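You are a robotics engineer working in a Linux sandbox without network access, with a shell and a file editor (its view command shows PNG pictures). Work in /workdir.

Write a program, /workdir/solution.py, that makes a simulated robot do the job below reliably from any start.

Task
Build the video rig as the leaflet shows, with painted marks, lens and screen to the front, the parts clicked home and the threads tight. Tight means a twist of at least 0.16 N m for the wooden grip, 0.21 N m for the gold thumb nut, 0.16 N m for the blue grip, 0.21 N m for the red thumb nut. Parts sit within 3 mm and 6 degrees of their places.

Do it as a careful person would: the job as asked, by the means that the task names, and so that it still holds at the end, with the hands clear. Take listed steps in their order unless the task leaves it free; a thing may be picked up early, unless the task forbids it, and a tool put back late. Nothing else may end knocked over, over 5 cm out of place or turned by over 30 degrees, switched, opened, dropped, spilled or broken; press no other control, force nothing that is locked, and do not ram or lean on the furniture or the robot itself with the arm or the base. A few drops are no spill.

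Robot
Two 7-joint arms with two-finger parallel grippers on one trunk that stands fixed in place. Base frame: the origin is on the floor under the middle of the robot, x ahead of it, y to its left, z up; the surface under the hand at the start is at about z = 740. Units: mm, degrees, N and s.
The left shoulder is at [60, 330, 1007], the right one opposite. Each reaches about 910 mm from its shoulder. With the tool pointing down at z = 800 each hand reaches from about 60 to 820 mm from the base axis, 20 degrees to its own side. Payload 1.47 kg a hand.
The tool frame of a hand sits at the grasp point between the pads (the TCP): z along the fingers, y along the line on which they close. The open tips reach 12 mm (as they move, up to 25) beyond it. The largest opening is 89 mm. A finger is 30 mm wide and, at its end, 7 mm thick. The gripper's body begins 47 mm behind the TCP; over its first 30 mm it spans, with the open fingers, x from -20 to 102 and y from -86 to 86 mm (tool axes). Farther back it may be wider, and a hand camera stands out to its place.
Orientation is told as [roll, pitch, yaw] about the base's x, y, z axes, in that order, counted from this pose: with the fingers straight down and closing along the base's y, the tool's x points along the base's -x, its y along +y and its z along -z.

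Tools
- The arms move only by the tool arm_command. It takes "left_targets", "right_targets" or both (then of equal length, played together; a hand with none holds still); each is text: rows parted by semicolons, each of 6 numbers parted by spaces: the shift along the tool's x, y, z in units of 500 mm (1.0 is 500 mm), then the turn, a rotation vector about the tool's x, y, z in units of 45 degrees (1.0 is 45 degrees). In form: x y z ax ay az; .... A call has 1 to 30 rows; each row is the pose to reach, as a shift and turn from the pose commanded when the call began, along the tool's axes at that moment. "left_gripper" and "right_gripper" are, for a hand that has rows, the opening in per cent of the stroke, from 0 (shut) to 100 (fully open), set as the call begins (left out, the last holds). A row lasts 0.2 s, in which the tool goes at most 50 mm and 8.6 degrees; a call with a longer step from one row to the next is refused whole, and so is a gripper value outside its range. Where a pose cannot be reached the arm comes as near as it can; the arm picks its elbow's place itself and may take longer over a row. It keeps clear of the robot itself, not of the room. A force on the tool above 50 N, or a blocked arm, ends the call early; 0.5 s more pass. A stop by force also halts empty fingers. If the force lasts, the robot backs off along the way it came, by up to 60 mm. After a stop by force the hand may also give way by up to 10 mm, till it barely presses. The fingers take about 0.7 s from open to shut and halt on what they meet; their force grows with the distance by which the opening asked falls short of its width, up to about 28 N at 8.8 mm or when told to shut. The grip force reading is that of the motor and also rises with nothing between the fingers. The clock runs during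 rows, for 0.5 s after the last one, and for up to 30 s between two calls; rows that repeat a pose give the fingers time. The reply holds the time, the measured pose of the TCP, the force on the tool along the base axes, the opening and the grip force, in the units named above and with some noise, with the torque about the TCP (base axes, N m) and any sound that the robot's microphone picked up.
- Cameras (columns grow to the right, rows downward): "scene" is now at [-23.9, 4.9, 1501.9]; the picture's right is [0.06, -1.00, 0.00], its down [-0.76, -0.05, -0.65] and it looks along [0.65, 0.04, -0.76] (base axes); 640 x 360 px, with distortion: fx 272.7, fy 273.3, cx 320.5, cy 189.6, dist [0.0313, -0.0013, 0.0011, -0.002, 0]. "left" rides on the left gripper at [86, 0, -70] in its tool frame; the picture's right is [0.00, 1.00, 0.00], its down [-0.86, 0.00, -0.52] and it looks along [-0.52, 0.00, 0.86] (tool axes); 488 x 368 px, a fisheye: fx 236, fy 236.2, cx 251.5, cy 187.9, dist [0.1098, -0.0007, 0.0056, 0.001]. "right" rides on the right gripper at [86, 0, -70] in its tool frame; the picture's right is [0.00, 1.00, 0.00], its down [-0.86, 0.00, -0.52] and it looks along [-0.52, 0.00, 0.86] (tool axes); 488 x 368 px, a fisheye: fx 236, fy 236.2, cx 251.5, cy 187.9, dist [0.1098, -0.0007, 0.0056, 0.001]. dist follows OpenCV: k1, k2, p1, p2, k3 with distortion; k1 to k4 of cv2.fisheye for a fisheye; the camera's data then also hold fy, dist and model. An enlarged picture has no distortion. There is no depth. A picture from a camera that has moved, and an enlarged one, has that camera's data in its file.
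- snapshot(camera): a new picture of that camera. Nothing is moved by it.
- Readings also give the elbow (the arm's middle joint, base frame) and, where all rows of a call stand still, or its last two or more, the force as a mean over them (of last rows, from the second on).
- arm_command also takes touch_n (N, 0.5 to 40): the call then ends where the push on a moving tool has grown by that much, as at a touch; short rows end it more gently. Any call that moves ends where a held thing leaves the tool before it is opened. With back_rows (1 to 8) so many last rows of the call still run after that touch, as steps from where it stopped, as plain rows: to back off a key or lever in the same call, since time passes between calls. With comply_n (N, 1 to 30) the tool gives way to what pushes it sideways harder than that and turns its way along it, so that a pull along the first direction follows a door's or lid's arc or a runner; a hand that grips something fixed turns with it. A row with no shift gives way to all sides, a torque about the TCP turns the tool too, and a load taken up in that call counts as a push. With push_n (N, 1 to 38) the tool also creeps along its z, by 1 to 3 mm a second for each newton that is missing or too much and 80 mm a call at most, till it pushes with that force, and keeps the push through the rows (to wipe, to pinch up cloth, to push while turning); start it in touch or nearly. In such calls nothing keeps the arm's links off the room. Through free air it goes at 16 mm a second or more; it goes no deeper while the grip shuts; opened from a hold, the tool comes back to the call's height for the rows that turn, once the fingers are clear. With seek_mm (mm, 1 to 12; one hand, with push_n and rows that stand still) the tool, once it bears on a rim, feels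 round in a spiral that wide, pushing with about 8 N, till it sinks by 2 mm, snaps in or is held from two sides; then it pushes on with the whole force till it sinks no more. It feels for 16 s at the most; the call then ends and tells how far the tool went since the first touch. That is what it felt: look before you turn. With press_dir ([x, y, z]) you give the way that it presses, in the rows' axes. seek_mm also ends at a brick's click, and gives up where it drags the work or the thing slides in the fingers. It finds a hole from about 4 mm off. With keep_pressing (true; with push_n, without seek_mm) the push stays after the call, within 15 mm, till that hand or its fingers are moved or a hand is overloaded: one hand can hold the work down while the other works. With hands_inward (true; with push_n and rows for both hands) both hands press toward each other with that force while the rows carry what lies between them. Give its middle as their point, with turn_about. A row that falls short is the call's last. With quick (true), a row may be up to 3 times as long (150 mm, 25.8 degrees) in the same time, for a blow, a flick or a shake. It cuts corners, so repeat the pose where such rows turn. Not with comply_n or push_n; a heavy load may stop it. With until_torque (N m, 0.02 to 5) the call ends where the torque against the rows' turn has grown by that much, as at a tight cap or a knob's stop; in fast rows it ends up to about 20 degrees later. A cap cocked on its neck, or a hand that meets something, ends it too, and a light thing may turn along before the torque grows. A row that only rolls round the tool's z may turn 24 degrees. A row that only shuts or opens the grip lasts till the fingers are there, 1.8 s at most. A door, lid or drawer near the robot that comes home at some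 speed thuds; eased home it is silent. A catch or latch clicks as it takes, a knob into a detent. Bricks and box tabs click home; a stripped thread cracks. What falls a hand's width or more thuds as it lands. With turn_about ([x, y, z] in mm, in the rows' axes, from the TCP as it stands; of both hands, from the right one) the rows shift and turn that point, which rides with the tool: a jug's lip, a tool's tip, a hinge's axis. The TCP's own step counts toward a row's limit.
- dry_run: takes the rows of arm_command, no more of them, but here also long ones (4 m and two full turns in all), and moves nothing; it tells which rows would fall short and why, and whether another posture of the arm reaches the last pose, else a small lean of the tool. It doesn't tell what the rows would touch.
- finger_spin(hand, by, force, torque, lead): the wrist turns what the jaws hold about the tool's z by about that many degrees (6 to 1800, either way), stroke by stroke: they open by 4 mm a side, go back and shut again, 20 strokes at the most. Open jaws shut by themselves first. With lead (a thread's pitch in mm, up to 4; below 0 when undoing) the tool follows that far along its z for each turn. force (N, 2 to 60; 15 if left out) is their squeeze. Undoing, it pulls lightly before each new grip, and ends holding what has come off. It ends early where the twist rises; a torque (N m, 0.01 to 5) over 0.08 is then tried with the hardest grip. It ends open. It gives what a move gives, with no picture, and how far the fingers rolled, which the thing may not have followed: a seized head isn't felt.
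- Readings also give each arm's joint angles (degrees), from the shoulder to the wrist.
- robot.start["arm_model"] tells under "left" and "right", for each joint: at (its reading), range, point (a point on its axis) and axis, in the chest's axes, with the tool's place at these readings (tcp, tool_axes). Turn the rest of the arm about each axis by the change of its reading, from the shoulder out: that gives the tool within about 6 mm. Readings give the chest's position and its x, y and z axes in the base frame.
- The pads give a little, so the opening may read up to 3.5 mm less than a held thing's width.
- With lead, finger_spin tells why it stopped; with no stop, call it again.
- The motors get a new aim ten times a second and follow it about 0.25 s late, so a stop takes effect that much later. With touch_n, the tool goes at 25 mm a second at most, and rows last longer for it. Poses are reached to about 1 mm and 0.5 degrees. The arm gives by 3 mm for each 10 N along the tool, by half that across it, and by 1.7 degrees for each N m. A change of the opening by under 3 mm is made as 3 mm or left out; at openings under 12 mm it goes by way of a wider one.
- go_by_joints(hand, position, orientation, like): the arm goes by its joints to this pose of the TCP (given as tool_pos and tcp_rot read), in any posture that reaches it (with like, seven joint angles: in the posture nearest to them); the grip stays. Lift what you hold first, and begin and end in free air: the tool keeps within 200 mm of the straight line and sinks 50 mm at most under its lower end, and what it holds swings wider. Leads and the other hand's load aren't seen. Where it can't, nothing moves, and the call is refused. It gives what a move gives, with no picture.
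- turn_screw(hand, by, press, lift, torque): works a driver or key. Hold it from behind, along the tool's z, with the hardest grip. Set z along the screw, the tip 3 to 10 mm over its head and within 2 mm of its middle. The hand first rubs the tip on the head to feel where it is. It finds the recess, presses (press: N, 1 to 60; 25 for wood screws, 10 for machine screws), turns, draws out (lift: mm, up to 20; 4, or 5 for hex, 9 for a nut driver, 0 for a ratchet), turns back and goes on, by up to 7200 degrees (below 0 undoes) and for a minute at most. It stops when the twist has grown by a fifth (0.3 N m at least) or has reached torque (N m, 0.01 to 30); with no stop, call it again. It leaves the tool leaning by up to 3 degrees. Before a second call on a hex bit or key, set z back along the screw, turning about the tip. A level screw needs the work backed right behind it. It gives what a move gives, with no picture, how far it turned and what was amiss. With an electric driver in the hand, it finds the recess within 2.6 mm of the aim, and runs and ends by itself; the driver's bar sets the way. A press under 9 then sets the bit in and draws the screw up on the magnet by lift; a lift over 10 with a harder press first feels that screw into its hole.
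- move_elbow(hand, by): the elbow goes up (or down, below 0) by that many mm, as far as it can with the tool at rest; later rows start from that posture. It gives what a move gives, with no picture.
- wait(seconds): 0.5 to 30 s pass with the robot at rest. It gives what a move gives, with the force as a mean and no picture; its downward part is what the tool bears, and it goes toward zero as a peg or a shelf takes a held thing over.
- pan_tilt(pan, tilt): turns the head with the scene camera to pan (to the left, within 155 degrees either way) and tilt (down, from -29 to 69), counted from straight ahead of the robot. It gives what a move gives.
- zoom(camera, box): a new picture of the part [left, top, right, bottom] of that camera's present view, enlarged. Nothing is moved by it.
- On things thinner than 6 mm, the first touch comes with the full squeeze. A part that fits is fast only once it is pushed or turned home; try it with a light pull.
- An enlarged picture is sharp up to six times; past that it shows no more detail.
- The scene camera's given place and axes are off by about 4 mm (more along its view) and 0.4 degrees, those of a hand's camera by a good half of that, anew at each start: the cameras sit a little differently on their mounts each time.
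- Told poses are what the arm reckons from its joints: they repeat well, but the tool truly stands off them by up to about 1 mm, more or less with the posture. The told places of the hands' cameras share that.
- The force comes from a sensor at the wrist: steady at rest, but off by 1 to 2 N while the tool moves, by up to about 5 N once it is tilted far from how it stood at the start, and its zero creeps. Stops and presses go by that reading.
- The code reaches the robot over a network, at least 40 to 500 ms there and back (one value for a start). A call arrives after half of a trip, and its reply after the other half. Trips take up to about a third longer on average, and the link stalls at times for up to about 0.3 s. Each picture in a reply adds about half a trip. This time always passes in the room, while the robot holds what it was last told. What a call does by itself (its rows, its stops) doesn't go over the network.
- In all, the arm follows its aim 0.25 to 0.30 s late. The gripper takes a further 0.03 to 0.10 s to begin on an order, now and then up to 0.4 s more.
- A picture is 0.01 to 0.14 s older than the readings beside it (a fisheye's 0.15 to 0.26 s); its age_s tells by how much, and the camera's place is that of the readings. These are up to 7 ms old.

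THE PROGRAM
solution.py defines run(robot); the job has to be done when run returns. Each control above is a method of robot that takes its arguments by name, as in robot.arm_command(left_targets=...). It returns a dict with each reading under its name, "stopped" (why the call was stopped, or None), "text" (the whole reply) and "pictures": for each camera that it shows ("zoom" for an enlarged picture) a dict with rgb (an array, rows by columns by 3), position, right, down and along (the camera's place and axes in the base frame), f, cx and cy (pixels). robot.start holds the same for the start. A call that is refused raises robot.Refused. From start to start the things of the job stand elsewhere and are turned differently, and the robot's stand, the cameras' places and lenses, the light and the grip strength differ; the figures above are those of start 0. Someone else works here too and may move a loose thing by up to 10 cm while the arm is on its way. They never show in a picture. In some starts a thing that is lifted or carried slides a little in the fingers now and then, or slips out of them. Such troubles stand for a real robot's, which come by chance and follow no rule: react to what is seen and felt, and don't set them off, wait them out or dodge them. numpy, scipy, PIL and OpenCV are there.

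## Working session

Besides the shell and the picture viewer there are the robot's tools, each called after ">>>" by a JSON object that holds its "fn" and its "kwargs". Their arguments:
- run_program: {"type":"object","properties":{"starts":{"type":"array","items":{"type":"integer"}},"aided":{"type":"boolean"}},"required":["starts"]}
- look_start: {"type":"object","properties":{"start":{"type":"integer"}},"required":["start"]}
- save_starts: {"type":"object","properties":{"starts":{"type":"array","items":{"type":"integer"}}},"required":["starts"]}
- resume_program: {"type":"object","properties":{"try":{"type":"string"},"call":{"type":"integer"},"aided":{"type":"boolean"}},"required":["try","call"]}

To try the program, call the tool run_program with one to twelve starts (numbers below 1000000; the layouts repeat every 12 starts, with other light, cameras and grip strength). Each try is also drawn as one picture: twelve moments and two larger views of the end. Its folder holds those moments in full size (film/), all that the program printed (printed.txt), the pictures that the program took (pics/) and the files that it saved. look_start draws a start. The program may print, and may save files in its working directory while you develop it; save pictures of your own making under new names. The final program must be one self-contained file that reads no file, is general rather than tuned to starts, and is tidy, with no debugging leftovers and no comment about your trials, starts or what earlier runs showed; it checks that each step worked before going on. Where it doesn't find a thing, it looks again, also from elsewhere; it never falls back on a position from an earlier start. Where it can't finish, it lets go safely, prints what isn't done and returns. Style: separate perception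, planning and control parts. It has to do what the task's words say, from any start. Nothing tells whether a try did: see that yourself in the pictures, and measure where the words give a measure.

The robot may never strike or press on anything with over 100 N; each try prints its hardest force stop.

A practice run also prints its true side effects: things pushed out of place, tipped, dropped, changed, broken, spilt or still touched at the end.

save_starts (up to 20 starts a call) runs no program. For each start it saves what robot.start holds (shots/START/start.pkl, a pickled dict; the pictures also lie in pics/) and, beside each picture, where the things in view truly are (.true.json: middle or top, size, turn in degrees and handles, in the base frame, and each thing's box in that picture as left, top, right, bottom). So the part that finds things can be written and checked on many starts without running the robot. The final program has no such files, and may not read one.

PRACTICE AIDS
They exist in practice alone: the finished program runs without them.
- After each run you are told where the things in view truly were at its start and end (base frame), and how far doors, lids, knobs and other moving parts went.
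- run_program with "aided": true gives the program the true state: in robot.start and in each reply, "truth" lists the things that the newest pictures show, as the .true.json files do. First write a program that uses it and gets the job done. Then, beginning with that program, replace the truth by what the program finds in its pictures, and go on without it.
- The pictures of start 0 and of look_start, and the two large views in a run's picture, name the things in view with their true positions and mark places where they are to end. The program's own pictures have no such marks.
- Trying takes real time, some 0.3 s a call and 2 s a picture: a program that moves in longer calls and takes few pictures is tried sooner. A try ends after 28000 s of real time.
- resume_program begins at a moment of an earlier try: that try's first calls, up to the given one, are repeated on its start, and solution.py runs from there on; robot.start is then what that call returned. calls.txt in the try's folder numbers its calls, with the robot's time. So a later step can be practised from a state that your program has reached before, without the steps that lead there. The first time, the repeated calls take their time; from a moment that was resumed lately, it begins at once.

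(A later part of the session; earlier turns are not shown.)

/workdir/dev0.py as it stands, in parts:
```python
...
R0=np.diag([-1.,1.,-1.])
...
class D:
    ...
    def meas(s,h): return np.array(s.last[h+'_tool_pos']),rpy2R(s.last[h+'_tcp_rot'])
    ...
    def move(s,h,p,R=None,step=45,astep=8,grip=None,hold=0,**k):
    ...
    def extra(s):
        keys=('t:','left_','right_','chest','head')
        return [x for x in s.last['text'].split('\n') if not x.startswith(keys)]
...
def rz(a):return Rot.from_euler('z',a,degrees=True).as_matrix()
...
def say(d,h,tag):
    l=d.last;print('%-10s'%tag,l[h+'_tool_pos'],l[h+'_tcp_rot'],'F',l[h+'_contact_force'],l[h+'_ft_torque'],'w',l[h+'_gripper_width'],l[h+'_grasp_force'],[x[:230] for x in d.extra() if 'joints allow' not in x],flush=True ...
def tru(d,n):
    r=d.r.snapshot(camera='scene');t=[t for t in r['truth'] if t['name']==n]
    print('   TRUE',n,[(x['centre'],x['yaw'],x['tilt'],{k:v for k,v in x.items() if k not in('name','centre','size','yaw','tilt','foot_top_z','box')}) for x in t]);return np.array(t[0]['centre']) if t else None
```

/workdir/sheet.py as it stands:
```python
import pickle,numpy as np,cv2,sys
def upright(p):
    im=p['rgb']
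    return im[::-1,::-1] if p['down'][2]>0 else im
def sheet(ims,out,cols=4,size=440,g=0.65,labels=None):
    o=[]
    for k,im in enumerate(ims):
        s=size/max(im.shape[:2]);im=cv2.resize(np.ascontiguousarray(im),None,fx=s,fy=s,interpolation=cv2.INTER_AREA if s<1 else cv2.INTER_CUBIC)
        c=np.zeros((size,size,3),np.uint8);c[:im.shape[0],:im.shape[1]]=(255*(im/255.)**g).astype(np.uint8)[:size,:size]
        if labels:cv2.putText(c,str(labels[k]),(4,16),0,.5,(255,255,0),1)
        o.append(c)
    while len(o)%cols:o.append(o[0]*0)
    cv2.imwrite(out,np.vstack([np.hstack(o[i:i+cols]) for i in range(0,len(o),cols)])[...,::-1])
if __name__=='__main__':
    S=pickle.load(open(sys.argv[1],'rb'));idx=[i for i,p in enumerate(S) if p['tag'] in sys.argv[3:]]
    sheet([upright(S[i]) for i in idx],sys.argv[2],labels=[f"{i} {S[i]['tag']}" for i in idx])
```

```bash
cd /workdir; cat src/a_common.py; cat dcal.py
```

```text
"""Builds the video rig of the leaflet with two arms.

The file has five parts: geometry and part models, perception, planning, control, and the job itself.
Units are mm, N and degrees; a pose is a 4 x 4 matrix. Every part's own frame is the base frame as the
part sits in the finished rig: the front is -x, and z = 0 is its lowest face.
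"""
import itertools
import os

os.environ.setdefault("OPENBLAS_NUM_THREADS", "1")

import cv2
import numpy as np
from scipy.optimize import least_squares
from scipy.spatial import ConvexHull
from scipy.spatial.transform import Rotation

cv2.setNumThreads(1)

X, Y, Z = np.eye(3)
HANDS = ("left", "right")


class Trouble(Exception):
    """A step did not work out; the caller may look again and retry."""


# ======================================================================================================
# Geometry
# ======================================================================================================

def unit(v):
    v = np.asarray(v, float)
    return v / np.maximum(np.linalg.norm(v, axis=-1, keepdims=True), 1e-12)


def rot(vector):
    """Rotation matrices from rotation vectors in degrees."""
    return Rotation.from_rotvec(np.array(vector, float), degrees=True).as_matrix()


def rotvec(R):
    return Rotation.from_matrix(R).as_rotvec(degrees=True)


def pose(p=(0, 0, 0), R=np.eye(3)):
    p, R = np.asarray(p, float), np.asarray(R, float)
    T = np.zeros(np.broadcast_shapes(p.shape[:-1], R.shape[:-2]) + (4, 4))
    T[..., :3, :3], T[..., :3, 3], T[..., 3, 3] = R, p, 1
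    return T


def inv(T):
    R = np.swapaxes(T[..., :3, :3], -1, -2)
    return pose(-(R @ T[..., :3, 3:])[..., 0], R)


def apply(T, points):
    return np.asarray(points) @ np.swapaxes(T[..., :3, :3], -1, -2) + (T[:3, 3] if T.ndim == 2 else T[..., None, :3, 3])


def shifted(T, by):
    return pose(by) @ T


def turned(T, vector, about):
    """The pose turned by a rotation vector (base axes) about a point."""
    R = rot(vector)
    return pose(about - (R @ np.asarray(about)[..., None])[..., 0], R) @ T


def gap(A, B):
    """Distance and angle between two poses."""
    cosine = (np.einsum("...ij,...ij", A[..., :3, :3], B[..., :3, :3]) - 1) / 2
    return np.linalg.norm(A[..., :3, 3] - B[..., :3, 3], axis=-1), np.degrees(np.arccos(np.clip(cosine, -1, 1)))


def angle(a, b):
    return np.degrees(np.arccos(np.clip(np.sum(unit(a) * unit(b), -1), -1, 1)))


def aligning(a, b):
    """The smallest rotation vector that takes direction a to direction b."""
    axis = np.cross(unit(a), unit(b))
    if np.linalg.norm(axis) < 1e-6:
        axis = np.cross(a, np.eye(3)[np.argmin(np.abs(a))])
    return unit(axis) * angle(a, b)


def between(A, B, shares):
    shares = np.asarray(shares, float)[:, None]
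    return pose(A[:3, 3] + shares * (B[:3, 3] - A[:3, 3]), A[:3, :3] @ rot(shares * rotvec(A[:3, :3].T @ B[:3, :3])))


def box(xs, ys, zs, colour):
    return [(np.array(list(itertools.product(xs, ys, zs)), float), colour)]


def span(size, middle=0.0):
    return middle - size / 2, middle + size / 2


def barrel(axis, middle, rings, colour, sides=24):
    """A convex body of revolution; rings are (place along the axis, radius)."""
    a = np.arange(sides) * 2 * np.pi / sides
    points = [np.insert(np.c_[np.cos(a), np.sin(a)] * r + middle, axis, s, axis=1) for s, r in rings]
    return [(np.vstack(points), colour)]


def socket(xs, ys, zs, hole_x, hole_y, chamfer, colour):
    """Four walls round a rectangular hole with a chamfered mouth."""
    walls = []
    corners = [(0, 0), (0, 1), (1, 1), (1, 0)]
    for pair in zip(corners, corners[1:] + corners[:1]):
        points = []
        for i, j in pair:
            wide = hole_x[i] + chamfer * (2 * i - 1), hole_y[j] + chamfer * (2 * j - 1)
            points += [(xs[i], ys[j], zs[0]), (xs[i], ys[j], zs[1]), (*wide, zs[1]),
                       (hole_x[i], hole_y[j], zs[1] - chamfer), (hole_x[i], hole_y[j], zs[0])]
        walls.append((np.array(points, float), colour))
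    return walls


class Shape:
    """A union of convex pieces. A flat piece is a painted patch; the colour None stands for any."""

    def __init__(self, pieces, pitch=1.5):
        self.vertices = np.vstack([v for v, _ in pieces])
        self.colours = [c for _, c in pieces]
        planes, edges, self.solid, first = [], [], [], 0
        for index, (v, _) in enumerate(pieces):
            flat = np.linalg.svd(v - v.mean(0), compute_uv=False)[2] < 1e-6
            own_planes, own_edges = self._patch(v) if flat else self._hull(v)
            planes.append(own_planes)
            edges += [(a + first, b + first, index, m, n) for a, b, m, n in own_edges]
            self.solid.append(not flat)
            first += len(v)
        self.solid = np.array(self.solid)
        self.planes = np.vstack(planes).astype(np.float32)
        self.starts = np.cumsum([0] + [len(p) for p in planes[:-1]])
        self.low, self.high = self.vertices.min(0), self.vertices.max(0)
        self.middle = (self.low + self.high) / 2
        self.radius = np.linalg.norm(self.vertices - self.middle, axis=1).max()
        self._sample_edges(edges, pitch)

    @staticmethod
    def _hull(v):
        hull = ConvexHull(v)
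        normals = hull.equations[:, :3]
        edges = []
        for i, j in zip(*np.nonzero(hull.neighbors > np.arange(len(normals))[:, None])):
            other = hull.neighbors[i, j]
            if normals[i] @ normals[other] < 0.9995:
                edges.append((*np.delete(hull.simplices[i], j), normals[i], normals[other]))
        return hull.equations[np.unique(hull.equations.round(3) + 0.0, axis=0, return_index=True)[1]], edges

    @staticmethod
    def _patch(v):
        axes = np.linalg.svd(v - v.mean(0))[2]
        hull = ConvexHull(v @ axes[:2].T)
        level = v[0] @ axes[2]
        planes = np.vstack([np.c_[hull.equations[:, :2] @ axes[:2], hull.equations[:, 2]],
                            [*axes[2], -level - 0.1], [*-axes[2], level - 0.1]])
        return planes, [(a, b, axes[2], -axes[2]) for a, b in hull.simplices]

    def _sample_edges(self, edges, pitch):
        a, b, piece, m, n = (np.array(column) for column in zip(*edges))
        length = np.linalg.norm(self.vertices[b] - self.vertices[a], axis=1)
        counts = np.maximum(1, np.round(length / pitch)).astype(int)
        k = np.repeat(np.arange(len(a)), counts)
        share = np.concatenate([(np.arange(c) + 0.5) / c for c in counts])
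        a, b, piece, m, n = a[k], b[k], piece[k], m[k], n[k]
        points = self.vertices[a] + share[:, None] * (self.vertices[b] - self.vertices[a])
        along = unit(self.vertices[b] - self.vertices[a])
        turns = (np.arange(16) + 0.5) * np.pi / 8
        ring = np.cos(turns)[:, None, None] * m + np.sin(turns)[:, None, None] * np.cross(along, m)
        inside = (self.depths((points + 0.25 * ring).reshape(-1, 3)) < 1e-3).reshape(16, len(points), -1)
        inside &= self.solid
        filled = inside.any(2).sum(0)
        colours = np.array([str(c) for c in self.colours])
        two_tone = (inside.any(0) & (colours != colours[piece][:, None])).any(1)
        sharp = (np.sum(m * n, 1) < 0.85) & ((np.abs(filled - 8) > 1) | two_tone) | ~self.solid[piece]
        keep = (filled < 15) & (sharp | (np.sum(m * n, 1) >= 0.85) & (filled <= 8))
        self.edge_ends, self.edge_share = np.c_[a, b][keep], share[keep]
        self.edge_points, self.edge_along, self.edge_piece = points[keep], along[keep], piece[keep]
        self.edge_faces, self.edge_sharp = np.stack([m, n], 1)[keep], sharp[keep]

    def depths(self, points):
        """How far each point is outside each piece (a lower bound; negative inside)."""
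        heights = np.asarray(points, np.float32) @ self.planes[:, :3].T + self.planes[:, 3]
        return np.maximum.reduceat(heights, self.starts, axis=1)

    def distance(self, points):
        return self.depths(points)[:, self.solid].min(1)

    def cast(self, origins, directions):
        """Where each ray enters each piece, in lengths of its direction; inf if it misses."""
        heights = np.atleast_2d(origins).astype(np.float32) @ self.planes[:, :3].T + self.planes[:, 3]
        slopes = np.atleast_2d(directions).astype(np.float32) @ self.planes[:, :3].T
        slopes[slopes == 0] = 1e-9
        t = -heights / slopes
        entry = np.maximum.reduceat(np.where(slopes < 0, t, np.float32(-np.inf)), self.starts, axis=1)
        leave = np.minimum.reduceat(np.where(slopes > 0, t, np.float32(np.inf)), self.starts, axis=1)
        return np.where((entry < leave) & (leave > 0), entry, np.inf)

    def hides(self, points, eye):
        """Which points this shape hides from the eye."""
        rays = unit(eye - points)
        offset = self.middle - points
        ahead = np.sum(offset * rays, 1)
        near = (np.sum(offset ** 2, 1) - ahead ** 2 < self.radius ** 2) & (ahead > -self.radius)
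        hidden = np.zeros(len(points), bool)
        if near.any():
            entry = self.cast(points[near] + 0.6 * rays[near], rays[near])[:, self.solid].min(1)
            hidden[near] = entry < np.linalg.norm(eye - points[near], axis=1)
        return hidden

    def visible_edges(self, eye):
        """Indices of the edge samples that make a line in a picture taken from the eye."""
        facing = np.einsum("nkj,nj->nk", self.edge_faces, eye - self.edge_points) > 0
        index = np.nonzero(np.where(self.edge_sharp, facing.any(1), facing[:, 0] != facing[:, 1]))[0]
        lifted = self.edge_points[index] + 0.1 * self.edge_faces[index].sum(1)
        return index[~self.hides(lifted, eye)]
import pickle,numpy as np,cv2,sys
from dev0 import proj
from scipy.optimize import least_squares
from scipy.spatial.transform import Rotation as Rot
np.set_printoptions(precision=2,suppress=True,linewidth=160)
def C(p):return Rot.from_matrix(np.c_[p['right'],p['down'],p['along']]).as_matrix()
def fix(p,x):
    R=C(p);Q=R@Rot.from_rotvec(np.radians(x[3:6])).as_matrix()
    return dict(p,position=p['position']+R@x[:3],right=Q[:,0],down=Q[:,1],along=Q[:,2])
def back(p,u,z):
    d=np.c_[(u[:,0]-p['cx'])/p['f'],(u[:,1]-p['cy'])/p['f'],np.ones(len(u))]@C(p).T
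    return p['position']+d*((z-p['position'][2])/d[:,2])[:,None]
def blobs(p):
    g=cv2.GaussianBlur(p['rgb'].mean(2).astype(np.float32),(0,0),.7);bg=cv2.morphologyEx(g,cv2.MORPH_CLOSE,np.ones((19,19)));r=1-g/bg
    n,l,st,c=cv2.connectedComponentsWithStats((r>.25).astype(np.uint8));out=[]
    for i in range(1,n):
        x,y,w,h,a=st[i]
        if 20<a<200 and max(w,h)<18 and a>.6*w*h and x>2 and y>2 and x+w<g.shape[1]-3 and y+h<g.shape[0]-3:
            m=np.clip(r[y-2:y+h+2,x-2:x+w+2]-.1,0,1);Y,X=np.mgrid[y-2:y+h+2,x-2:x+w+2];out.append([(m*X).sum()/m.sum(),(m*Y).sum()/m.sum()])
    return np.array(out)
G=np.array([[x,s*y,0] for x in np.arange(-70,68,15) for y in(60,75,90,105) for s in(1,-1) if y<80 or x<15])
def calib(B,c0,verbose=True,sig=(2.5,.25)):
    cams=sorted({p['cam'] for p in B});obs=[]
    for p in B:
        u=blobs(p);P=back(p,u,760)-np.r_[c0,760];d=np.linalg.norm(P[:,None]-G,axis=2);j=d.argmin(1);ok=d.min(1)<6.5
        Hm,inl=cv2.findHomography(G[j[ok],:2],u[ok],cv2.RANSAC,.8);inl=inl[:,0]>0;obs.append((u[ok][inl],G[j[ok]][inl]))
    def res(x,split=False):
        R=Rot.from_rotvec([0,0,np.radians(x[3])]).as_matrix();r=[]
        for k,(p,(u,g)) in enumerate(zip(B,obs)):
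            i=4+6*cams.index(p['cam']);j=4+6*len(cams)+6*k;r.append((proj(fix(p,x[i:i+6]+x[j:j+6]),g@R.T+x[:3])-u).ravel())
        if split:return r
        n=4+6*len(cams)
        return np.r_[np.concatenate(r)/.2,x[4:n]/np.tile([sig[0]]*3+[sig[1]]*3,len(cams)),x[n:]/np.tile([.3]*3+[.05]*3,len(B)),(x[:3]-np.r_[c0,760.2])/.1]
    x=least_squares(res,np.r_[c0,760,0,np.zeros(6*len(cams)+6*len(B))]).x
    if verbose:
        print('plate',x[:4]);print(x[4:4+6*len(cams)].reshape(-1,6));print(x[4+6*len(cams):].reshape(-1,6));print([(len(r)//2,round(r.std(),2)) for r in res(x,True)])
    return {c:x[4+6*i:10+6*i] for i,c in enumerate(cams)},x[:4]
if __name__=='__main__':
    S=pickle.load(open('runs/006_start5/shots.pkl','rb'));B=[p for p in S if p['tag']=='base']
    cal,_=calib(B,[695,30]);pickle.dump([fix(p,cal[p['cam']]) for p in S],open('s5.pkl','wb'))
```

View /workdir/start0/pics/000_scene.png

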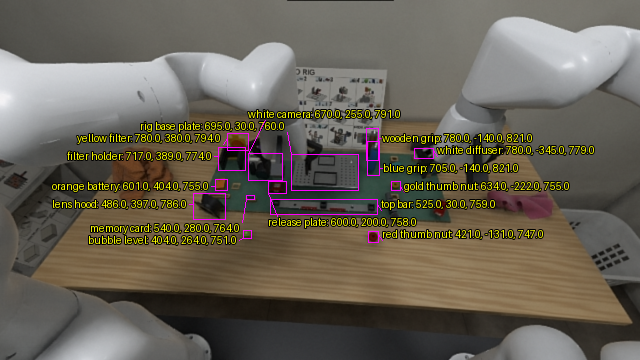

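```bash
cd /workdir; cat fit1.py fit2.py fits.txt dmodel.py; ls v; cat runs/008_start0/printed.txt | cut -c1-330; cat runs/008_start0/calls.txt | cut -c1-140 | tail -70
```

```text
from dmodel import *
S=pickle.load(open('s5.pkl','rb'));tag=lambda t:[p for p in S if p['tag']==t]
def base(t,fx,fw,fd,wall,h,c,rx,rw,rd,sx,sy,sr,sh,rh):
    o=box(span(170),span(240),(0,t),'steel')
    for x,w,d,hh in((fx,fw,fd,h),(rx,rw,rd,rh)):o+=socket(span(d+2*wall,x),span(w+2*wall),(t,t+hh),span(d,x),span(w),c,'black')
    for s in(1,-1):o+=barrel(2,(sx,s*sy),[(t,sr),(t+sh,sr)],None)
    return o
def release(w,d,h,bw,bd,bh,mw,m0,m1,p0,p1,pd):
    return box(span(d),span(w),(0,h),'red')+box(span(bd),span(bw),(h,bh),None)+box([-d/2-.3],span(mw),(m0,m1),'white')+box(span(pd),(p0,p1),[h+.1],'black')+box(span(pd),(-p0,-p1),[h+.1],'black')
def camera(w,d,h,by0,by1,bd,bx,cy0,cy1,cd,cx,c,pw,pt,px0,px1,pxt0,pxt1,ph,sw,si,sh,sx,lr,lz,ll,gy0,gy1,gx,gz0,gz1):
    o=socket(span(d),(0,w/2),(20,h),span(bd,bx),(by0,by1),c,'white')+socket(span(d),(-w/2,0),(20,h),span(cd,cx),(cy0,cy1),c,'white')+box(span(d),span(w),(4,20),'white')+box(span(d),span(w),(0,4),'black')
    o+=[(np.vstack([box((px0,px1),span(pw),[h],0)[0][0],box((pxt0,pxt1),span(pt),[ph],0)[0][0]]),'white')]
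    o+=socket(span(sw,sx),span(sw),(ph,sh),span(si,sx),span(si),c,None)+barrel(0,(0,lz),[(-d/2,lr),(ll,lr)],'black')+box((gx,-d/2),(gy0,gy1),(gz0,gz1),'black')
    return o
def filt(w,t,h,tw,th,r,z):
    return box(span(t),span(w),(0,h),'y')+box(span(t),span(tw),(h,th),'y')+barrel(0,(0,z),[(-t/2-.05,r)],None)
def stand(w,d,h):return box(span(d),span(w),(0,h),'wood')
def card(w,t,h,sw,sd,sh):return box(span(t),span(w),(0,h),'b')+stand(sw,sd,sh)
def level(w,z,h,r,f):return box(span(w),span(w),(z,h),'g')+box(span(f),span(f),(0,z),'k')+barrel(2,(0,0),[(h+.05,r)],None)
def bar(l,w,h,sy,so,si,sh,c,hy,hr,m0,m1,mx):
    o=box(span(w),span(l),(0,h),'s')
    for y in(-sy,0,sy):o+=socket(span(so),span(so,y),(h,sh),span(si),span(si,y),c,'k')
    for s in(1,-1):o+=barrel(2,(0,s*hy),[(h+.05,hr)],None)+box((-w/2,mx),(s*m0,s*m1),[h+.1],'r')
    return o
I=[]
def go(n,b,par,T,pics,**k):
    print(n,end=': ');par,ims=fit(b,par,[[T,pics]],**k);I.extend([ims[0],ims[2]])
if __name__=='__main__':
    go('base',base,dict(t=12,fx=-48,fw=77,fd=53,wall=4,h=5,c=1,rx=47,rw=57,rd=43,sx=47,sy=100,sr=3,sh=13,rh=5),pose([695,30,748]),tag('base'),pp=(.1,.1,.1,.1,.1,.1))
    go('release',release,dict(w=56,d=42,h=14,bw=20,bd=14,bh=19,mw=16,m0=7,m1=12,p0=15,p1=25,pd=34),pose([600,200,748]),tag('release'))
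    go('camera',camera,dict(w=112,d=38,h=66,by0=21.5,by1=52,bd=15.5,bx=4,cy0=-50,cy1=-26,cd=2.5,cx=4,c=.6,pw=36,pt=28,px0=-22,px1=19,pxt0=-15,pxt1=18,ph=81,sw=19,si=14,sh=86,sx=2,lr=25,lz=36,ll=-65,gy0=31,gy1=55,gx=-37,gz0=4,gz1=60),pose([693,255,748]),tag('camera'))
    go('yellow',lambda sw,sd,sh,**k:filt(**k)+stand(sw,sd,sh),dict(w=64,t=5,h=74,tw=26,th=92,r=25,z=42,sw=74,sd=15,sh=16),pose([780,380,748]),tag('yellow'))
    go('card',card,dict(w=24,t=2.2,h=32,sw=35,sd=13,sh=12),pose([540,280,748]),tag('card'))
    go('level',level,dict(w=21,z=6,h=22,r=6,f=14),pose([450,386,740],rot([0,0,52])),tag('level'))
    go('bar',bar,dict(l=360,w=28,h=10,sy=162,so=24,si=15,sh=23,c=1,hy=100,hr=5,m0=20,m1=75,mx=-6),pose([525,30,748]),tag('bar'),pp=(1,.1,.3,.3,.3,.2))
    go('orange',lambda w,t,h:box(span(h),span(w),(0,t),'o'),dict(w=30,t=15,h=44),pose([581,318,748],rot([0,0,-30])),tag('orange'))
    sheet.sheet(I,'v/a.png',size=420)
from fit1 import *
def light(w,d,z0,z1,bw,bd,bx,rd,lip,slot,fw,fz,pw,p0,p1,gw):
    o=socket(span(d),span(w),(z0+8,z1),span(bd,bx),span(bw),.3,'g')+box(span(d),span(w),(z0,z0+8),'g')+box((-d/2-rd,-d/2),span(w),(z0,fz),'g')
    for s in(1,-1):o+=box((-d/2-slot,-d/2),(s*gw/2,s*w/2),(fz,z1),'g')+box((-d/2-rd,-d/2-slot),(s*lip/2,s*w/2),(fz,z1),'g')
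    return o+box([-d/2-.3],span(pw),(p0,p1),'w')+box(span(14),span(14),(0,z0),None)+stand(fw,fw,10)
def monitor(w,d,z0,z1,sw,s0,s1,fw,fh,f):
    return box(span(d),span(w),(z0,z1),'g')+box([-d/2-.3],span(sw),(s0,s1),'b')+box(span(f),span(f),(0,z0),None)+stand(fw,fw,fh)
def mount(l,w,z0,z1,il,iw,zf,f,c):
    return socket(span(l),span(w),(zf,z1),span(il),span(iw),c,'r')+box(span(l),span(w),(z0,zf),'r')+box(span(f),span(f),(0,z0),None)
def mic(l,w,h,az,tr,tl,nr,h0,h1,hr,sx,sl,sw,hc):
    return box(span(l),span(w),(0,h),'g')+barrel(0,(0,az),[(l/2,tr),(tl,tr)],'g')+barrel(0,(0,az),[(h0,nr),(-l/2,nr)],'k')+barrel(0,(0,az),[(h1,hr-8),(h1+2,hr-3.5),(h1+7,hr),(h0-hc,hr),(h0,hr-hc)],'k')+box(span(sl,sx),span(sw),[h+.3],'k')
def nut(r,h,hr):return barrel(2,(0,0),[(0,r),(h,r)],'y')+barrel(2,(0,0),[(h+.05,hr)],'k')
def grip(r0,z0,r,z1,r1,z2,sr,z3,c):return barrel(2,(0,0),[(0,r0),(z0,r0)],None)+barrel(2,(0,0),[(z0,r0+.5),(z0+c,r),(z1-c,r),(z1,r1+.5)],'b')+barrel(2,(0,0),[(z1,r1),(z2,r1)],None)+barrel(2,(0,0),[(z2,sr),(z3,sr)],None)
def holder(w,d,h,fl,wall,rib,s0,s1,s2,sw,m):
    o=box(span(d),span(w),(0,fl),'k');e=[-d/2,s0-sw/2,s0+sw/2,s1-sw/2,s1+sw/2,s2-sw/2,s2+sw/2,d/2]
    for s in(1,-1):
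        o+=box(span(d),(s*wall,s*w/2),(fl,h),'k')
        for k in range(4):o+=box(e[2*k:2*k+2],(s*rib,s*wall),(fl,h),'k')
    return o+box((-d/2,-d/2+3),span(2*rib),(fl,m),'y')
def hood(w,t,h,tw,th,r,z,nr,nx,fx,fy,fz,e):
    a=np.arange(32)*np.pi/16;c,s=np.cos(a),np.sin(a);k=(abs(c)**e+abs(s)**e)**(-1/e)
    return box(span(t),span(w),(0,h),'k')+box(span(t),span(tw),(h,th),'k')+barrel(0,(0,z),[(t/2+.05,r)],None)+barrel(0,(0,z),[(nx,nr),(-t/2,nr)],'k')+[(np.vstack([np.c_[0*a+nx,nr*c,z+nr*s],np.c_[0*a+fx,fy*k*c,z+fz*k*s]]),'k')]
def at(p,u,z):
    d=CT(p)[:3,:3]@[(u[0]-p['cx'])/p['f'],(u[1]-p['cy'])/p['f'],1];return p['position']+d*(z-p['position'][2])/d[2]
def sp(i,x,y,z):
    p=S[i];u=np.array([x%440,y%440])*488/440
    return at(p,487-u if p['down'][2]>0 else u,z)
if __name__=='__main__':
    c=sp(48,677,222,812);print(c)
    go('light',light,dict(w=76,d=33,z0=14,z1=64,bw=41,bd=16,bx=4,rd=9,lip=61,slot=5,fw=27,fz=17,pw=64,p0=19,p1=62,gw=67),pose([c[0],c[1],748]),tag('light'),pp=(3,3,.1,.3,.3,5))
    c=sp(56,695,590,826);print(c)
    go('monitor',monitor,dict(w=96,d=18,z0=16,z1=78,sw=86,s0=21,s1=74,fw=27,fh=10,f=14),pose([c[0],c[1],748]),tag('monitor'),pp=(3,3,.1,.3,.3,5))
    c=sp(67,645,1098,772);e=sp(67,578,969,772)-sp(67,713,1225,772);print(c)
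    go('mount',mount,dict(l=57,w=29,z0=14,z1=24,il=50,iw=22,zf=18,f=14,c=.5),pose([c[0],c[1],748],rot([0,0,np.degrees(np.arctan2(e[1],e[0]))])),tag('mount'),pp=(3,3,.1,.3,.3,5))
    c=sp(71,646,1528,776);e=sp(71,726,1518,776)-sp(71,566,1537,776);print(c)
    go('mic',mic,dict(l=48,w=20,h=28,az=17,tr=10,tl=52,nr=7,h0=-33,h1=-63,hr=15,sx=9,sl=10,sw=6,hc=3),pose([c[0],c[1],748],rot([0,0,np.degrees(np.arctan2(e[1],e[0]))])),tag('mic'),pp=(3,3,.1,.3,.3,5))
    go('diffuser',lambda w,t,h,tw,th,sw,sd,sh:box(span(t),span(w),(0,h),'y')+box(span(t),span(tw),(h,th),'y')+stand(sw,sd,sh),dict(w=66,t=4,h=44,tw=24,th=62,sw=80,sd=17,sh=14),pose([780,-345,748]),tag('diffuser'))
    go('teal',lambda w,t,h:box(span(t),span(w),(0,h),'o'),dict(w=40,t=15,h=48),pose([700,-235,748]),tag('teal'),ranges=(8,8,6,4,3,2,1,1))
    go('gold',nut,dict(r=14.5,h=15,hr=4),pose([644,-231,748]),tag('gold'))
    go('grip',grip,dict(r0=13,z0=20,r=15,z1=115,r1=12,z2=122,sr=3.5,z3=146,c=10),pose([705,-140,748]),tag('grip'),pp=(3,3,.1,.3,.3,.01))
    R=rot([0,0,138])@rot([0,-90,0]);R=R if (R@Z)[1]<0 else rot([0,0,180])@R
    go('holder',holder,dict(w=76,d=52,h=78,fl=8,wall=33,rib=28,s0=-19,s1=-2,s2=14,sw=6.5,m=14),pose(np.array([694,374,774])-R@[0,0,39],R),tag('holder'),ranges=(2,2,1.5,1.5,1,1,.7))
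    R=rot([0,0,180])@rot([0,7,0])
    go('hood',hood,dict(w=66,t=5,h=74,tw=26,th=86,r=23,z=42,nr=25,nx=-11,fx=-38,fy=34,fz=30,e=4),pose(np.array([505,399,785])-R@[-18,0,43],R),tag('hood'),pp=(3,3,3,5,5,5),ranges=(5,4,3,3,2,2,1,1))
    sheet.sheet(I,'v/a.png',size=400,cols=5)
base: t=10.1 fx=-49.1 fw=77.3 fd=53.1 wall=3.9 h=1.4 c=-0.1 rx=45.8 rw=57.5 rd=43.3 sx=46.5 sy=100.4 sr=1.9 sh=3.5 rh=0.8 | res 0.31
   pose [696.08  30.56 747.83] [ 0.02  0.09 -0.  ]
release: w=55.3 d=41.4 h=13.5 bw=19.6 bd=13.8 bh=18.2 mw=16.2 m0=6.1 m1=10.9 p0=15.1 p1=24.9 pd=33.9 | res 0.08
   pose [600.96 200.52 748.07] [0.18 0.23 0.1 ]
camera: w=111.7 d=39.8 h=64.3 by0=21.5 by1=52.5 bd=16.0 bx=4.0 cy0=-50.5 cy1=-25.8 cd=3.4 cx=3.9 c=0.0 pw=36.8 pt=27.4 px0=-22.8 px1=20.6 pxt0=-10.0 pxt1=21.6 ph=78.9 sw=19.5 si=15.0 sh=83.9 sx=0.6 lr=25.0 lz=33.6 ll=-61.1 gy0=31.1 gy1=55.0 gx=-31.9 gz0=-0.8 gz1=57.9 | res 0.16
   pose [691.21 255.6  748.85] [ 0.06 -0.23  0.1 ]
yellow: w=63.4 t=4.7 h=73.1 tw=25.4 th=91.0 r=25.3 z=39.5 sw=77.4 sd=18.4 sh=15.2 | res 0.09
   pose [780.82 380.68 748.03] [-0.01  0.02 -0.  ]
card: w=23.7 t=2.1 h=31.5 sw=36.2 sd=14.7 sh=11.3 | res 0.07
   pose [540.93 280.66 747.84] [-0.06  0.04 -0.07]
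level: w=20.5 z=5.9 h=21.6 r=6.1 f=11.4? | res 0.11
   pose [451.27 386.65 740.15] [-0.   -0.01 51.74]
bar: l=361.2 w=28.1 h=9.2 sy=160.7 so=22.0 si=14.9 sh=22.1 c=-0.0 hy=97.7 hr=5.0 m0=21.7? m1=75.5 mx=-6.3 | res 0.12
   pose [526.52  30.   748.18] [-0.03 -0.19  0.08]
orange: w=29.6 t=13.7 h=43.7 | res 0.09
   pose [581.96 318.7  748.54] [  0.03  -0.09 -30.21]
[ 773.84 -234.96  812.  ]
light: w=75.2 d=33.5 z0=18.4 z1=67.6 bw=40.9 bd=15.7 bx=4.0 rd=8.5 lip=60.0 slot=5.4 fw=28.0 fz=21.2 pw=61.3 p0=21.3 p1=63.1 gw=62.8 | res 0.13
   pose [ 773.28 -234.52  748.07] [ 0.03 -0.33 -0.01]
[ 698.57 -345.01  826.  ]
monitor: w=86.3 d=15.8 z0=18.6 z1=74.8 sw=86.1 s0=19.0 s1=70.3 fw=27.2 fh=11.2 f=13.4 | res 0.14
   pose [ 699.81 -344.61  748.  ] [ 0.1   0.1  -0.04]
[ 597.37 -146.9   772.  ]
mount: l=57.0 w=31.7 z0=18.2 z1=22.4 il=49.7 iw=22.0 zf=22.0 f=13.4 c=0.4 | res 0.11
   pose [ 597.16 -147.15  748.04] [ 0.78  0.07 27.69]
[ 561.69 -330.75  776.  ]
mic: l=49.0 w=20.5 h=25.4 az=16.9 tr=10.4 tl=50.7 nr=7.0 h0=-33.5 h1=-63.1 hr=14.9 sx=9.3 sl=10.2 sw=6.4 hc=3.6 | res 0.22
   pose [ 562.43 -331.14  747.93] [ -1.52  -0.81 -82.35]
diffuser: w=64.9 t=3.9 h=44.9 tw=23.4 th=60.9 sw=78.8 sd=17.3 sh=13.2 | res 0.09
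   pose [ 780.08 -344.58  748.39] [-0.01 -0.14  0.04]
teal: w=39.3 t=14.1 h=47.3 | res 0.11
   pose [ 694.6  -234.52  748.12] [ 0.02  0.11 -0.16]
gold: r=15.0 h=14.2 hr=4.3 | res 0.22
   pose [ 643.54 -230.42  748.36] [ 0.19 -0.15  0.15]
grip: r0=12.2 z0=17.0 r=14.9 z1=118.9 r1=12.5 z2=124.9 sr=3.0 z3=145.8 c=10.3? | res 0.09
   pose [ 704.42 -139.44  748.01] [0.05 0.   0.  ]
holder: w=75.7 d=50.9 h=76.9 fl=7.8 wall=32.2 rib=27.9 s0=-18.8 s1=-1.1 s2=16.1 sw=4.2 m=15.6 | res 0.12
   pose [665.72 400.42 773.77] [103.08 -39.21 103.02]
hood: w=63.6 t=4.8 h=73.5 tw=25.5 th=85.4 r=23.3 z=39.8 nr=25.7 nx=-12.0 fx=-38.0 fy=36.0 fz=36.1 e=3.6 | res 0.09
   pose [493.53 399.43 740.  ] [-11.17  -0.05 179.46]
import sys,pickle
exec(open('/workdir/src/a_common.py').read())
np.set_printoptions(precision=2,suppress=True,linewidth=170)
import sheet
def CT(p):return pose(p['position'],Rotation.from_matrix(np.c_[p['right'],p['down'],p['along']]).as_matrix())
def pj(p,P):
    q=apply(inv(CT(p)),P);return q[:,:2]/q[:,2:]*p['f']+[p['cx'],p['cy']],q[:,2]
def search(p,u,n,R):
    if 'im' not in p:p['im']=cv2.GaussianBlur(np.sqrt(p['rgb'].astype(np.float32)),(0,0),.8)
    t=np.c_[-n[:,1],n[:,0]];s=np.arange(-R-2,R+3,dtype=float);prof=0
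    for k in(-2,0,2):
        m=(u[:,None]+s[:,None]*n[:,None]+k*t[:,None]).astype(np.float32);prof=prof+cv2.remap(p['im'],m[...,0],m[...,1],cv2.INTER_LINEAR,borderMode=cv2.BORDER_REPLICATE)/3
    g=np.linalg.norm(prof[:,2:]-prof[:,:-2],axis=2);s=s[1:-1]
    pk=(g[:,1:-1]>=g[:,2:])&(g[:,1:-1]>g[:,:-2]);sc=pk*np.minimum(g[:,1:-1],1.5)*np.exp(-.5*(s[1:-1]/(R*.6))**2);j=sc.argmax(1)+1;i=np.arange(len(u))
    a,b,c=g[i,j-1],g[i,j],g[i,j+1];return s[j]+np.clip(.5*(a-c)/np.minimum(a-2*b+c,-1e-6),-1,1),np.clip((b-.15)/.6,0,1)*(sc.max(1)>0)
def fit(build,par,groups,fixed=(),ranges=(3,3,2,2,1.5,1,1,.7,.7),out=None,pp=(3,3,.3,.3,.3,5),views=None):
    """groups: list of [pose, pics]"""
    names=[k for k in par if k not in fixed];par=dict(par);p0=dict(par);T0=[g[0].copy() for g in groups]
    for rg in ranges:
        sh=Shape(build(**par));V=sh.vertices;dV=[(np.vstack([v for v,_ in build(**dict(par,**{k:par[k]+.01}))])-V)/.01 for k in names]
        nv=sum(len(g[1]) for g in groups);N=len(names)+6*len(groups)+2*nv;A=[];r=[];W=[];vi=0
        for gi,(T,pics) in enumerate(groups):
            for p in pics:
                idx=sh.visible_edges(apply(inv(T),p['position']));P=apply(T,sh.edge_points[idx]);u,z=pj(p,P);ok=(u>5).all(1)&(u<np.array(p['rgb'].shape[1::-1])-6).all(1);idx,P,u,z=idx[ok],P[ok],u[ok],z[ok]
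                d=sh.edge_along[idx]@T[:3,:3].T;N3=unit(np.cross(P-p['position'],d));n=unit(N3@CT(p)[:3,:2]);mm=z/p['f']
                o,w=search(p,u,n,int(np.ceil(rg/mm.mean())));J=np.zeros((len(u),N));e=sh.edge_ends[idx];t=sh.edge_share[idx][:,None]
                for k,D in enumerate(dV):J[:,k]=(((D[e[:,0]]*(1-t)+D[e[:,1]]*t)@T[:3,:3].T)*N3).sum(1)
                j=len(names)+6*gi;J[:,j:j+3]=N3;J[:,j+3:j+6]=np.radians(np.cross(P-T[:3,3],N3));j=len(names)+6*len(groups)+2*vi;J[:,j:j+2]=n;vi+=1
                A.append(J);r.append(o*mm);W.append(w)
        A=np.vstack(A);r=np.concatenate(r);W=np.concatenate(W);x=np.zeros(N)
        sig=np.r_[np.full(len(names),1.5),np.tile(pp,len(groups)),np.full(2*nv,.1)];pr=np.r_[[p0[k]-par[k] for k in names],np.concatenate([np.r_[a[:3,3]-g[0][:3,3],rotvec(a[:3,:3]@g[0][:3,:3].T)] for a,g in zip(T0,groups)]),np.zeros(2*nv)]
        for it in range(6):
            w=W/(1+((r-A@x)/(rg*.35))**2)/.5**2;Hm=(A.T*w)@A+np.diag(1/sig**2);x=np.linalg.solve(Hm,A.T@(w*r)+pr/sig**2)
        for k,n_ in enumerate(names):par[n_]+=x[k]
        for gi,g in enumerate(groups):j=len(names)+6*gi;g[0]=shifted(turned(g[0],x[j+3:j+6],g[0][:3,3]),x[j:j+3])
    sd=np.sqrt(np.diag(np.linalg.inv(Hm)))
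    print(' '.join(f"{k}={par[k]:.1f}{'?' if s>.35 else ''}" for k,s in zip(names,sd)),'| res %.2f'%np.median(abs(r-A@x)[W>0]))
    for g in groups:print('   pose',g[0][:3,3],rotvec(g[0][:3,:3]))
    sh=Shape(build(**par));ims=[]
    for T,pics in groups:
        for p in pics:ims.append(draw(p,[(sh,T)]))
    return par,ims
def draw(p,things):
    im=p['rgb'].copy()
    for sh,T in things:
        idx=sh.visible_edges(apply(inv(T),p['position']));u,_=pj(p,apply(T,sh.edge_points[idx]))
        for a in np.round(u).astype(int):
            if 0<=a[0]<im.shape[1] and 0<=a[1]<im.shape[0]:im[a[1]:a[1]+2,a[0]:a[0]+2]=(255,0,255)
    return im[::-1,::-1] if p['down'][2]>0 else im
a.png
b.png
c.png
m0.png
m1.png
frame      [646.3, 29.7, 781.6] [0.0, 0.0, 90.1] F [0.2, -0.9, 0.3] [-0.01, 0.71, 0.06] w 60.8 28.6 []
pulled     [589.0, 31.8, 781.8] [-0.1, 0.0, 90.0] F [4.5, 1.2, 0.6] [-0.4, -0.09, 0.33] w 60.8 27.9 []
   TRUE rig base plate [([637.0, 32.0, 760.0], -90.0, 0, {})]
grip       [599.7, 200.5, 775.5] [0.0, -0.1, -180.0] F [0.4, -0.1, 0.1] [0.03, 0.04, 0.0] w 55.9 27.7 []
lifted     [589.8, 200.5, 895.5] [0.0, -0.1, -180.0] F [0.3, 0.3, -0.6] [-0.03, 0.04, 0.02] w 55.9 28.2 []
hover      [683.7, 31.4, 801.8] [0.0, -0.1, -180.0] F [0.3, 0.1, -0.4] [-0.02, 0.05, 0.0] w 55.9 28.2 []
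touch      [683.6, 31.2, 792.5] [0.0, -0.1, -180.0] F [-0.2, 0.5, 0.3] [-0.06, 0.03, -0.02] w 55.9 27.7 ["stopped in row 7 (left hand): the force on the tool changed by as much as was asked; the commanded pose now lies on the row's line, as far along as the tool got"]
   want z 787.4139516022558
push8      [683.7, 31.1, 792.5] [0.0, -0.1, 180.0] F [-6.4, 2.9, 6.8] [-0.09, 0.04, -0.02] w 55.9 28.0 []
push16     [683.7, 31.0, 792.3] [0.0, 0.1, -180.0] F [-12.4, 5.9, 15.1] [-0.09, 0.15, 0.03] w 55.9 28.4 []
push28     [686.1, 31.0, 788.0] [0.0, 0.4, -180.0] F [-11.2, 5.5, 25.4] [0.23, 0.35, 0.0] w 55.9 27.1 []
   TRUE release plate [([682.0, 32.0, 772.0], -91.0, 0, {})]
grip       [691.2, 219.4, 814.8] [0.3, 0.2, 90.2] F [-0.3, -1.9, 7.2] [-0.02, 0.19, 0.0] w 40.0 27.3 []
lifted     [679.8, 220.4, 970.6] [0.1, 0.0, 89.9] F [0.5, 0.0, -3.0] [-0.1, 0.07, 0.0] w 40.0 27.1 []
hover      [683.8, -2.8, 850.5] [0.0, 0.0, 89.9] F [0.3, 0.1, -2.4] [-0.11, 0.04, 0.01] w 40.0 27.5 []
touch      [683.9, -3.3, 848.6] [0.1, -0.1, 89.9] F [0.4, 0.4, -2.0] [-0.1, 0.1, 0.0] w 40.0 27.5 ["stopped in row 4 (left hand): the force on the tool changed by as much as was asked; the commanded pose now lies on the row's line, as far along as the tool got"]
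   want z 837.1887743412299
push8      [683.9, -3.4, 848.4] [-0.2, -0.1, 89.9] F [0.4, -0.6, 5.4] [0.06, 0.11, 0.0] w 40.0 27.6 []
push16     [684.2, -4.0, 847.7] [-0.4, -0.3, 90.0] F [-1.7, -0.3, 12.9] [0.36, 0.27, 0.05] w 40.0 27.3 []
push28     [684.9, -5.9, 845.8] [-0.6, -0.5, 90.2] F [-4.0, -0.7, 24.4] [0.67, 0.49, 0.13] w 40.0 27.9 ['heard: snap']
   TRUE white camera [([662.0, 47.0, 821.0], -90.0, 10, {})]
grip       [705.2, -139.6, 866.2] [0.2, 0.0, -179.8] F [-0.1, 0.2, 0.1] [-0.02, -0.02, 0.0] w 30.0 27.7 []
lifted     [664.9, -140.2, 910.6] [0.1, 0.0, -179.8] F [-0.2, 0.0, -1.0] [0.0, -0.03, 0.0] w 30.0 28.1 []
hover      [683.8, -66.0, 905.0] [-0.1, 0.0, -179.9] F [-0.2, -0.2, -1.0] [0.04, -0.03, 0.01] w 30.0 27.7 []
touch      [684.2, -65.9, 891.1] [-0.1, 0.0, -179.9] F [-0.3, 0.0, 0.6] [0.0, -0.07, 0.01] w 30.0 27.7 ["stopped in row 9 (right hand): the force on the tool changed by as much as was asked; the commanded pose now lies on the row's line, as far along as the tool got"]
   want z 891.0
push4      [684.3, -65.8, 891.1] [-0.1, 0.0, -179.9] F [-0.8, -0.2, 3.2] [-0.04, 0.03, 0.01] w 30.0 27.9 []
   TRUE blue grip [([684.0, -66.0, 846.0], -90.0, 0, {})]
spin       [683.3, -65.5, 888.6] [0.2, 0.3, -140.2] F [0.1, -0.1, 0.1] [0.03, 0.01, 0.01] w 0.0 21.9 ['fingers rolled: 140.0', 'strokes: 2', 'stopped: the grip shut on nothing']
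   TRUE blue grip [([625.0, -133.0, 766.0], 136.0, 96, {})]
spin       [683.3, -65.5, 888.6] [0.2, 0.3, -140.2] F [0.1, -0.2, 0.2] [0.05, 0.01, 0.01] w 0.0 21.8 ['fingers rolled: 0.0', 'strokes: 0', 'stopped: the jaws are shut, and hold nothing']
   TRUE blue grip [([625.0, -133.0, 766.0], 136.0, 96, {})]
spin       [683.3, -65.5, 888.6] [0.2, 0.3, -140.2] F [0.2, -0.3, 0.1] [0.06, 0.02, 0.01] w 0.0 22.0 ['fingers rolled: 0.0', 'strokes: 0', 'stopped: the jaws are shut, and hold nothing']
   TRUE blue grip [([625.0, -133.0, 766.0], 136.0, 96, {})]
spin       [683.3, -65.5, 888.6] [0.2, 0.3, -140.2] F [0.2, -0.2, 0.0] [0.03, 0.02, 0.01] w 0.0 22.0 ['fingers rolled: 0.0', 'strokes: 0', 'stopped: the jaws are shut, and hold nothing']
   TRUE blue grip [([625.0, -133.0, 766.0], 136.0, 96, {})]
spin       [683.3, -65.5, 888.6] [0.2, 0.3, -140.2] F [0.2, -0.1, 0.1] [0.03, 0.02, 0.01] w 0.0 21.4 ['fingers rolled: 0.0', 'strokes: 0', 'stopped: the jaws are shut, and hold nothing']
   TRUE blue grip [([625.0, -133.0, 766.0], 136.0, 96, {})]
1 1.8 s go_by_joints
2 4.6 s go_by_joints
3 6.2 s arm_command
4 8.3 s arm_command
5 10.5 s arm_command
6 13.6 s arm_command
7 15.6 s arm_command
8 17.0 s arm_command
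9 17.3 s snapshot
10 20.0 s go_by_joints
11 21.7 s arm_command
12 23.6 s arm_command
13 26.1 s arm_command
14 27.9 s arm_command
15 30.1 s arm_command
16 32.0 s arm_command
17 33.5 s arm_command
18 35.7 s arm_command
19 37.9 s arm_command
20 40.2 s arm_command
21 42.5 s arm_command
22 45.2 s arm_command
23 46.6 s arm_command
24 46.9 s snapshot
25 50.2 s go_by_joints
26 52.6 s arm_command
27 54.5 s arm_command
28 56.7 s arm_command
29 59.6 s arm_command
30 61.2 s arm_command
31 66.2 s go_by_joints
32 66.6 s zoom
33 71.9 s go_by_joints
34 73.9 s arm_command
35 76.1 s arm_command
36 77.6 s arm_command
37 79.1 s arm_command
38 81.3 s arm_command
39 83.6 s arm_command
40 86.0 s arm_command
41 88.7 s arm_command
42 90.2 s arm_command
43 90.5 s snapshot
44 93.9 s arm_command
45 97.4 s go_by_joints
46 102.1 s go_by_joints
47 103.7 s arm_command
48 105.7 s arm_command
49 108.2 s arm_command
50 109.5 s arm_command
51 110.9 s arm_command
52 112.2 s arm_command
53 113.7 s arm_command
54 115.2 s arm_command
55 117.9 s arm_command
56 120.2 s arm_command
57 120.5 s snapshot
58 141.1 s finger_spin
59 141.4 s snapshot
60 144.0 s finger_spin
61 144.3 s snapshot
62 146.8 s finger_spin
63 147.1 s snapshot
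64 149.6 s finger_spin
65 150.0 s snapshot
66 152.5 s finger_spin
67 152.8 s snapshot
```

```bash
cd /workdir; cat > solution.py <<'EOF'
import sys; sys.path.insert(0,'/workdir')
from dev0 import *
def run(robot):
    d=D(robot);h='right';R=rz(180)@R0;d.cmd[h]=(d.cmd[h][0],R)
    def goto(p):
        p=np.array(p,float);d.move(h,p,R,hold=2);d.move(h,d.cmd[h][0]+p-d.meas(h)[0],R,hold=2)
    for dx,dy in((0,0),(-1.5,0),(-3,0),(-1.5,-2),(-1.5,2)):
        p=np.array([684+dx,-66+dy,895.]);goto(p)
        d.move(h,d.cmd[h][0]-[0,0,16],step=2,touch_n=3);say(d,h,'touch %s %s'%(dx,dy))
        d.move(h,d.cmd[h][0],hold=4,push_n=6);say(d,h,'push');d.cmd[h]=d.meas(h)
        d.move(h,d.cmd[h][0]*[1,1,0]+[0,0,896],step=4)
    goto([682.5,-66,893]);d.move(h,d.cmd[h][0]-[0,0,16],step=2,touch_n=3)
    d.move(h,d.cmd[h][0],hold=4,push_n=10,seek_mm=4);say(d,h,'seek');d.cmd[h]=d.meas(h);print(d.extra())
    for k in range(3):
        p,Q=d.cmd[h];d.move(h,p,rz(-45)@Q,astep=8,push_n=6);say(d,h,'turn');d.cmd[h]=d.meas(h)
    tru(d,'blue grip');tru(d,'rig base plate')
    d.move(h,d.cmd[h][0]+[0,0,2],step=1,hold=2);say(d,h,'pull')
EOF
sed -i 's/print(.%-10s.%tag,l\[h+._tool_pos.\]/print("%-10s"%tag,l[h+"_tool_pos"]/; s/\[x\[:230\] for x in d.extra()/[x[:16] if "changed by as much" in x else x[:200] for x in d.extra()/' dev0.py; tail -4 dev0.py | cut -c1-400
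```

```text
    l=d.last;print("%-10s"%tag,l[h+"_tool_pos"],l[h+'_tcp_rot'],'F',l[h+'_contact_force'],l[h+'_ft_torque'],'w',l[h+'_gripper_width'],l[h+'_grasp_force'],[x[:16] if "changed by as much" in x else x[:200] for x in d.extra() if 'joints allow' not in x],flush=True)
def tru(d,n):
    r=d.r.snapshot(camera='scene');t=[t for t in r['truth'] if t['name']==n]
    print('   TRUE',n,[(x['centre'],x['yaw'],x['tilt'],{k:v for k,v in x.items() if k not in('name','centre','size','yaw','tilt','foot_top_z','box')}) for x in t]);return np.array(t[0]['centre']) if t else None
```

>>> {"fn": "resume_program", "kwargs": {"try": "008_start0", "call": 52, "aided": true}}

```text
start 0: the program ran to its end; ended at 186 s after 35 calls; force stops 0; side effects: rig rubber is still touched; picture: runs/009_start0/film.png
truly, at the start (base frame, mm): rig base plate middle [695.0, 30.0, 760.0], turned -90.0 degrees; yellow filter middle [780.0, 380.0, 794.0], turned -90.0 degrees; purple filter middle [780.0, 270.0, 794.0], turned -90.0 degrees; lens hood middle [486.0, 397.0, 786.0], turned 67.0 degrees; top bar middle [525.0, 30.0, 759.0], turned -90.0 degrees; white diffuser middle [780.0, -345.0, 779.0], turned -90.0 degrees; release plate middle [600.0, 200.0, 758.0], turned -90.0 degrees; white camera middle [670.0, 255.0, 791.0], turned -90.0 degrees; orange battery middle [601.0, 404.0, 755.0], turned 99.0 degrees; memory card middle [540.0, 280.0, 764.0], turned -90.0 degrees; bubble level middle [404.0, 264.0, 751.0], turned 101.0 degrees; filter holder middle [717.0, 389.0, 774.0], turned -86.0 degrees; wooden grip middle [780.0, -140.0, 821.0], turned -90.0 degrees; gold thumb nut middle [634.0, -222.0, 755.0], turned 169.0 degrees; blue grip middle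 [705.0, -140.0, 821.0], turned -90.0 degrees; red thumb nut middle [421.0, -131.0, 747.0], turned -100.0 degrees
truly, at the end (base frame, mm): rig base plate middle [638.0, 26.0, 760.0], turned -92.0 degrees; yellow filter middle [780.0, 380.0, 794.0], turned -90.0 degrees; purple filter middle [780.0, 270.0, 794.0], turned -90.0 degrees; lens hood middle [487.0, 397.0, 786.0], turned 67.0 degrees; top bar middle [525.0, 30.0, 759.0], turned -90.0 degrees; white diffuser middle [780.0, -345.0, 779.0], turned -90.0 degrees; release plate middle [683.0, 25.0, 771.0], turned -92.0 degrees; white camera middle [663.0, 56.0, 819.0], turned -92.0 degrees; orange battery middle [601.0, 404.0, 755.0], turned 99.0 degrees; memory card middle [540.0, 280.0, 764.0], turned -90.0 degrees; bubble level middle [404.0, 264.0, 751.0], turned 101.0 degrees; filter holder middle [717.0, 389.0, 774.0], turned -86.0 degrees; wooden grip middle [780.0, -140.0, 821.0], turned -90.0 degrees; gold thumb nut middle [634.0, -222.0, 755.0], turned 169.0 degrees; blue grip middle [680.0, -72.0, 839.0], turned 136.0 degrees; red thumb nut middle [421.0, -131.0, 747.0], turned -100.0 degrees
touch 0 0  [683.8, -65.5, 891.0] [0.1, 0.0, 179.9] F [-0.1, 0.1, 0.4] [0.01, -0.03, 0.0] w 30.0 28.4 ['stopped in row 5']
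push       [684.0, -65.8, 891.0] [-0.1, 0.0, 179.9] F [-1.1, 0.0, 5.4] [0.01, 0.13, 0.01] w 30.0 27.9 []
touch -1.5 0 [682.3, -66.8, 891.0] [0.1, 0.0, 179.9] F [0.1, 0.1, 0.4] [-0.01, 0.02, 0.01] w 30.0 27.5 ['stopped in row 5']
push       [682.5, -66.7, 891.0] [0.1, 0.0, 179.9] F [-1.1, -0.5, 5.2] [-0.06, 0.14, 0.01] w 30.0 28.5 []
touch -3 0 [681.0, -65.5, 884.2] [0.1, 0.0, -179.6] F [0.5, 0.2, -1.4] [0.03, -0.02, 0.03] w 30.0 27.2 ['stopped in row 7']
push       [681.1, -65.4, 884.2] [0.1, 0.0, -179.6] F [-2.6, -1.2, 4.8] [-0.06, 0.14, 0.02] w 30.0 27.8 []
touch -1.5 -2 [682.7, -67.9, 891.2] [0.1, 0.0, 179.9] F [-0.3, 0.0, 0.3] [0.0, -0.04, 0.01] w 30.0 27.6 ['stopped in row 4']
push       [682.5, -67.9, 891.2] [0.1, 0.1, 179.9] F [-0.7, -0.7, 4.8] [-0.03, 0.06, 0.01] w 30.0 27.7 []
touch -1.5 2 [683.1, -63.6, 891.1] [-0.3, -0.1, 179.8] F [0.3, -0.2, 0.2] [0.03, 0.04, 0.01] w 30.0 27.9 ['stopped in row 5']
push       [683.4, -63.5, 891.0] [-0.3, -0.1, 179.8] F [-1.1, -0.6, 5.2] [-0.09, 0.18, 0.0] w 30.0 28.3 []
seek       [678.9, -71.8, 883.7] [0.6, 1.5, -179.3] F [-1.2, -2.2, 8.0] [-0.22, -0.04, 0.0] w 30.0 27.7 ['the right tool went since the first touch: [-2.1, -5.6, -0.6]']
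["right joints allow a turn about the tool's z of: [170.0, -210.0]", 'the right tool went since the first touch: [-2.1, -5.6, -0.6]']
turn       [679.4, -70.9, 883.4] [0.6, 1.4, 135.6] F [1.0, -0.6, 5.3] [0.01, -0.05, 0.04] w 30.0 27.4 []
turn       [680.3, -70.8, 883.3] [0.5, 1.3, 90.6] F [4.5, 0.1, 4.5] [-0.02, -0.02, 0.04] w 30.0 28.1 []
turn       [680.7, -71.4, 883.2] [0.5, 1.1, 45.5] F [4.7, -0.4, 5.3] [-0.03, -0.26, 0.04] w 30.0 28.0 []
   TRUE blue grip [([680.0, -72.0, 839.0], 136.0, 0, {})]
   TRUE rig base plate [([638.0, 26.0, 760.0], -92.0, 0, {})]
pull       [680.7, -71.4, 883.2] [0.5, 1.1, 45.5] F [5.6, 0.0, 2.8] [0.0, -0.3, 0.03] w 30.0 27.8 []
```

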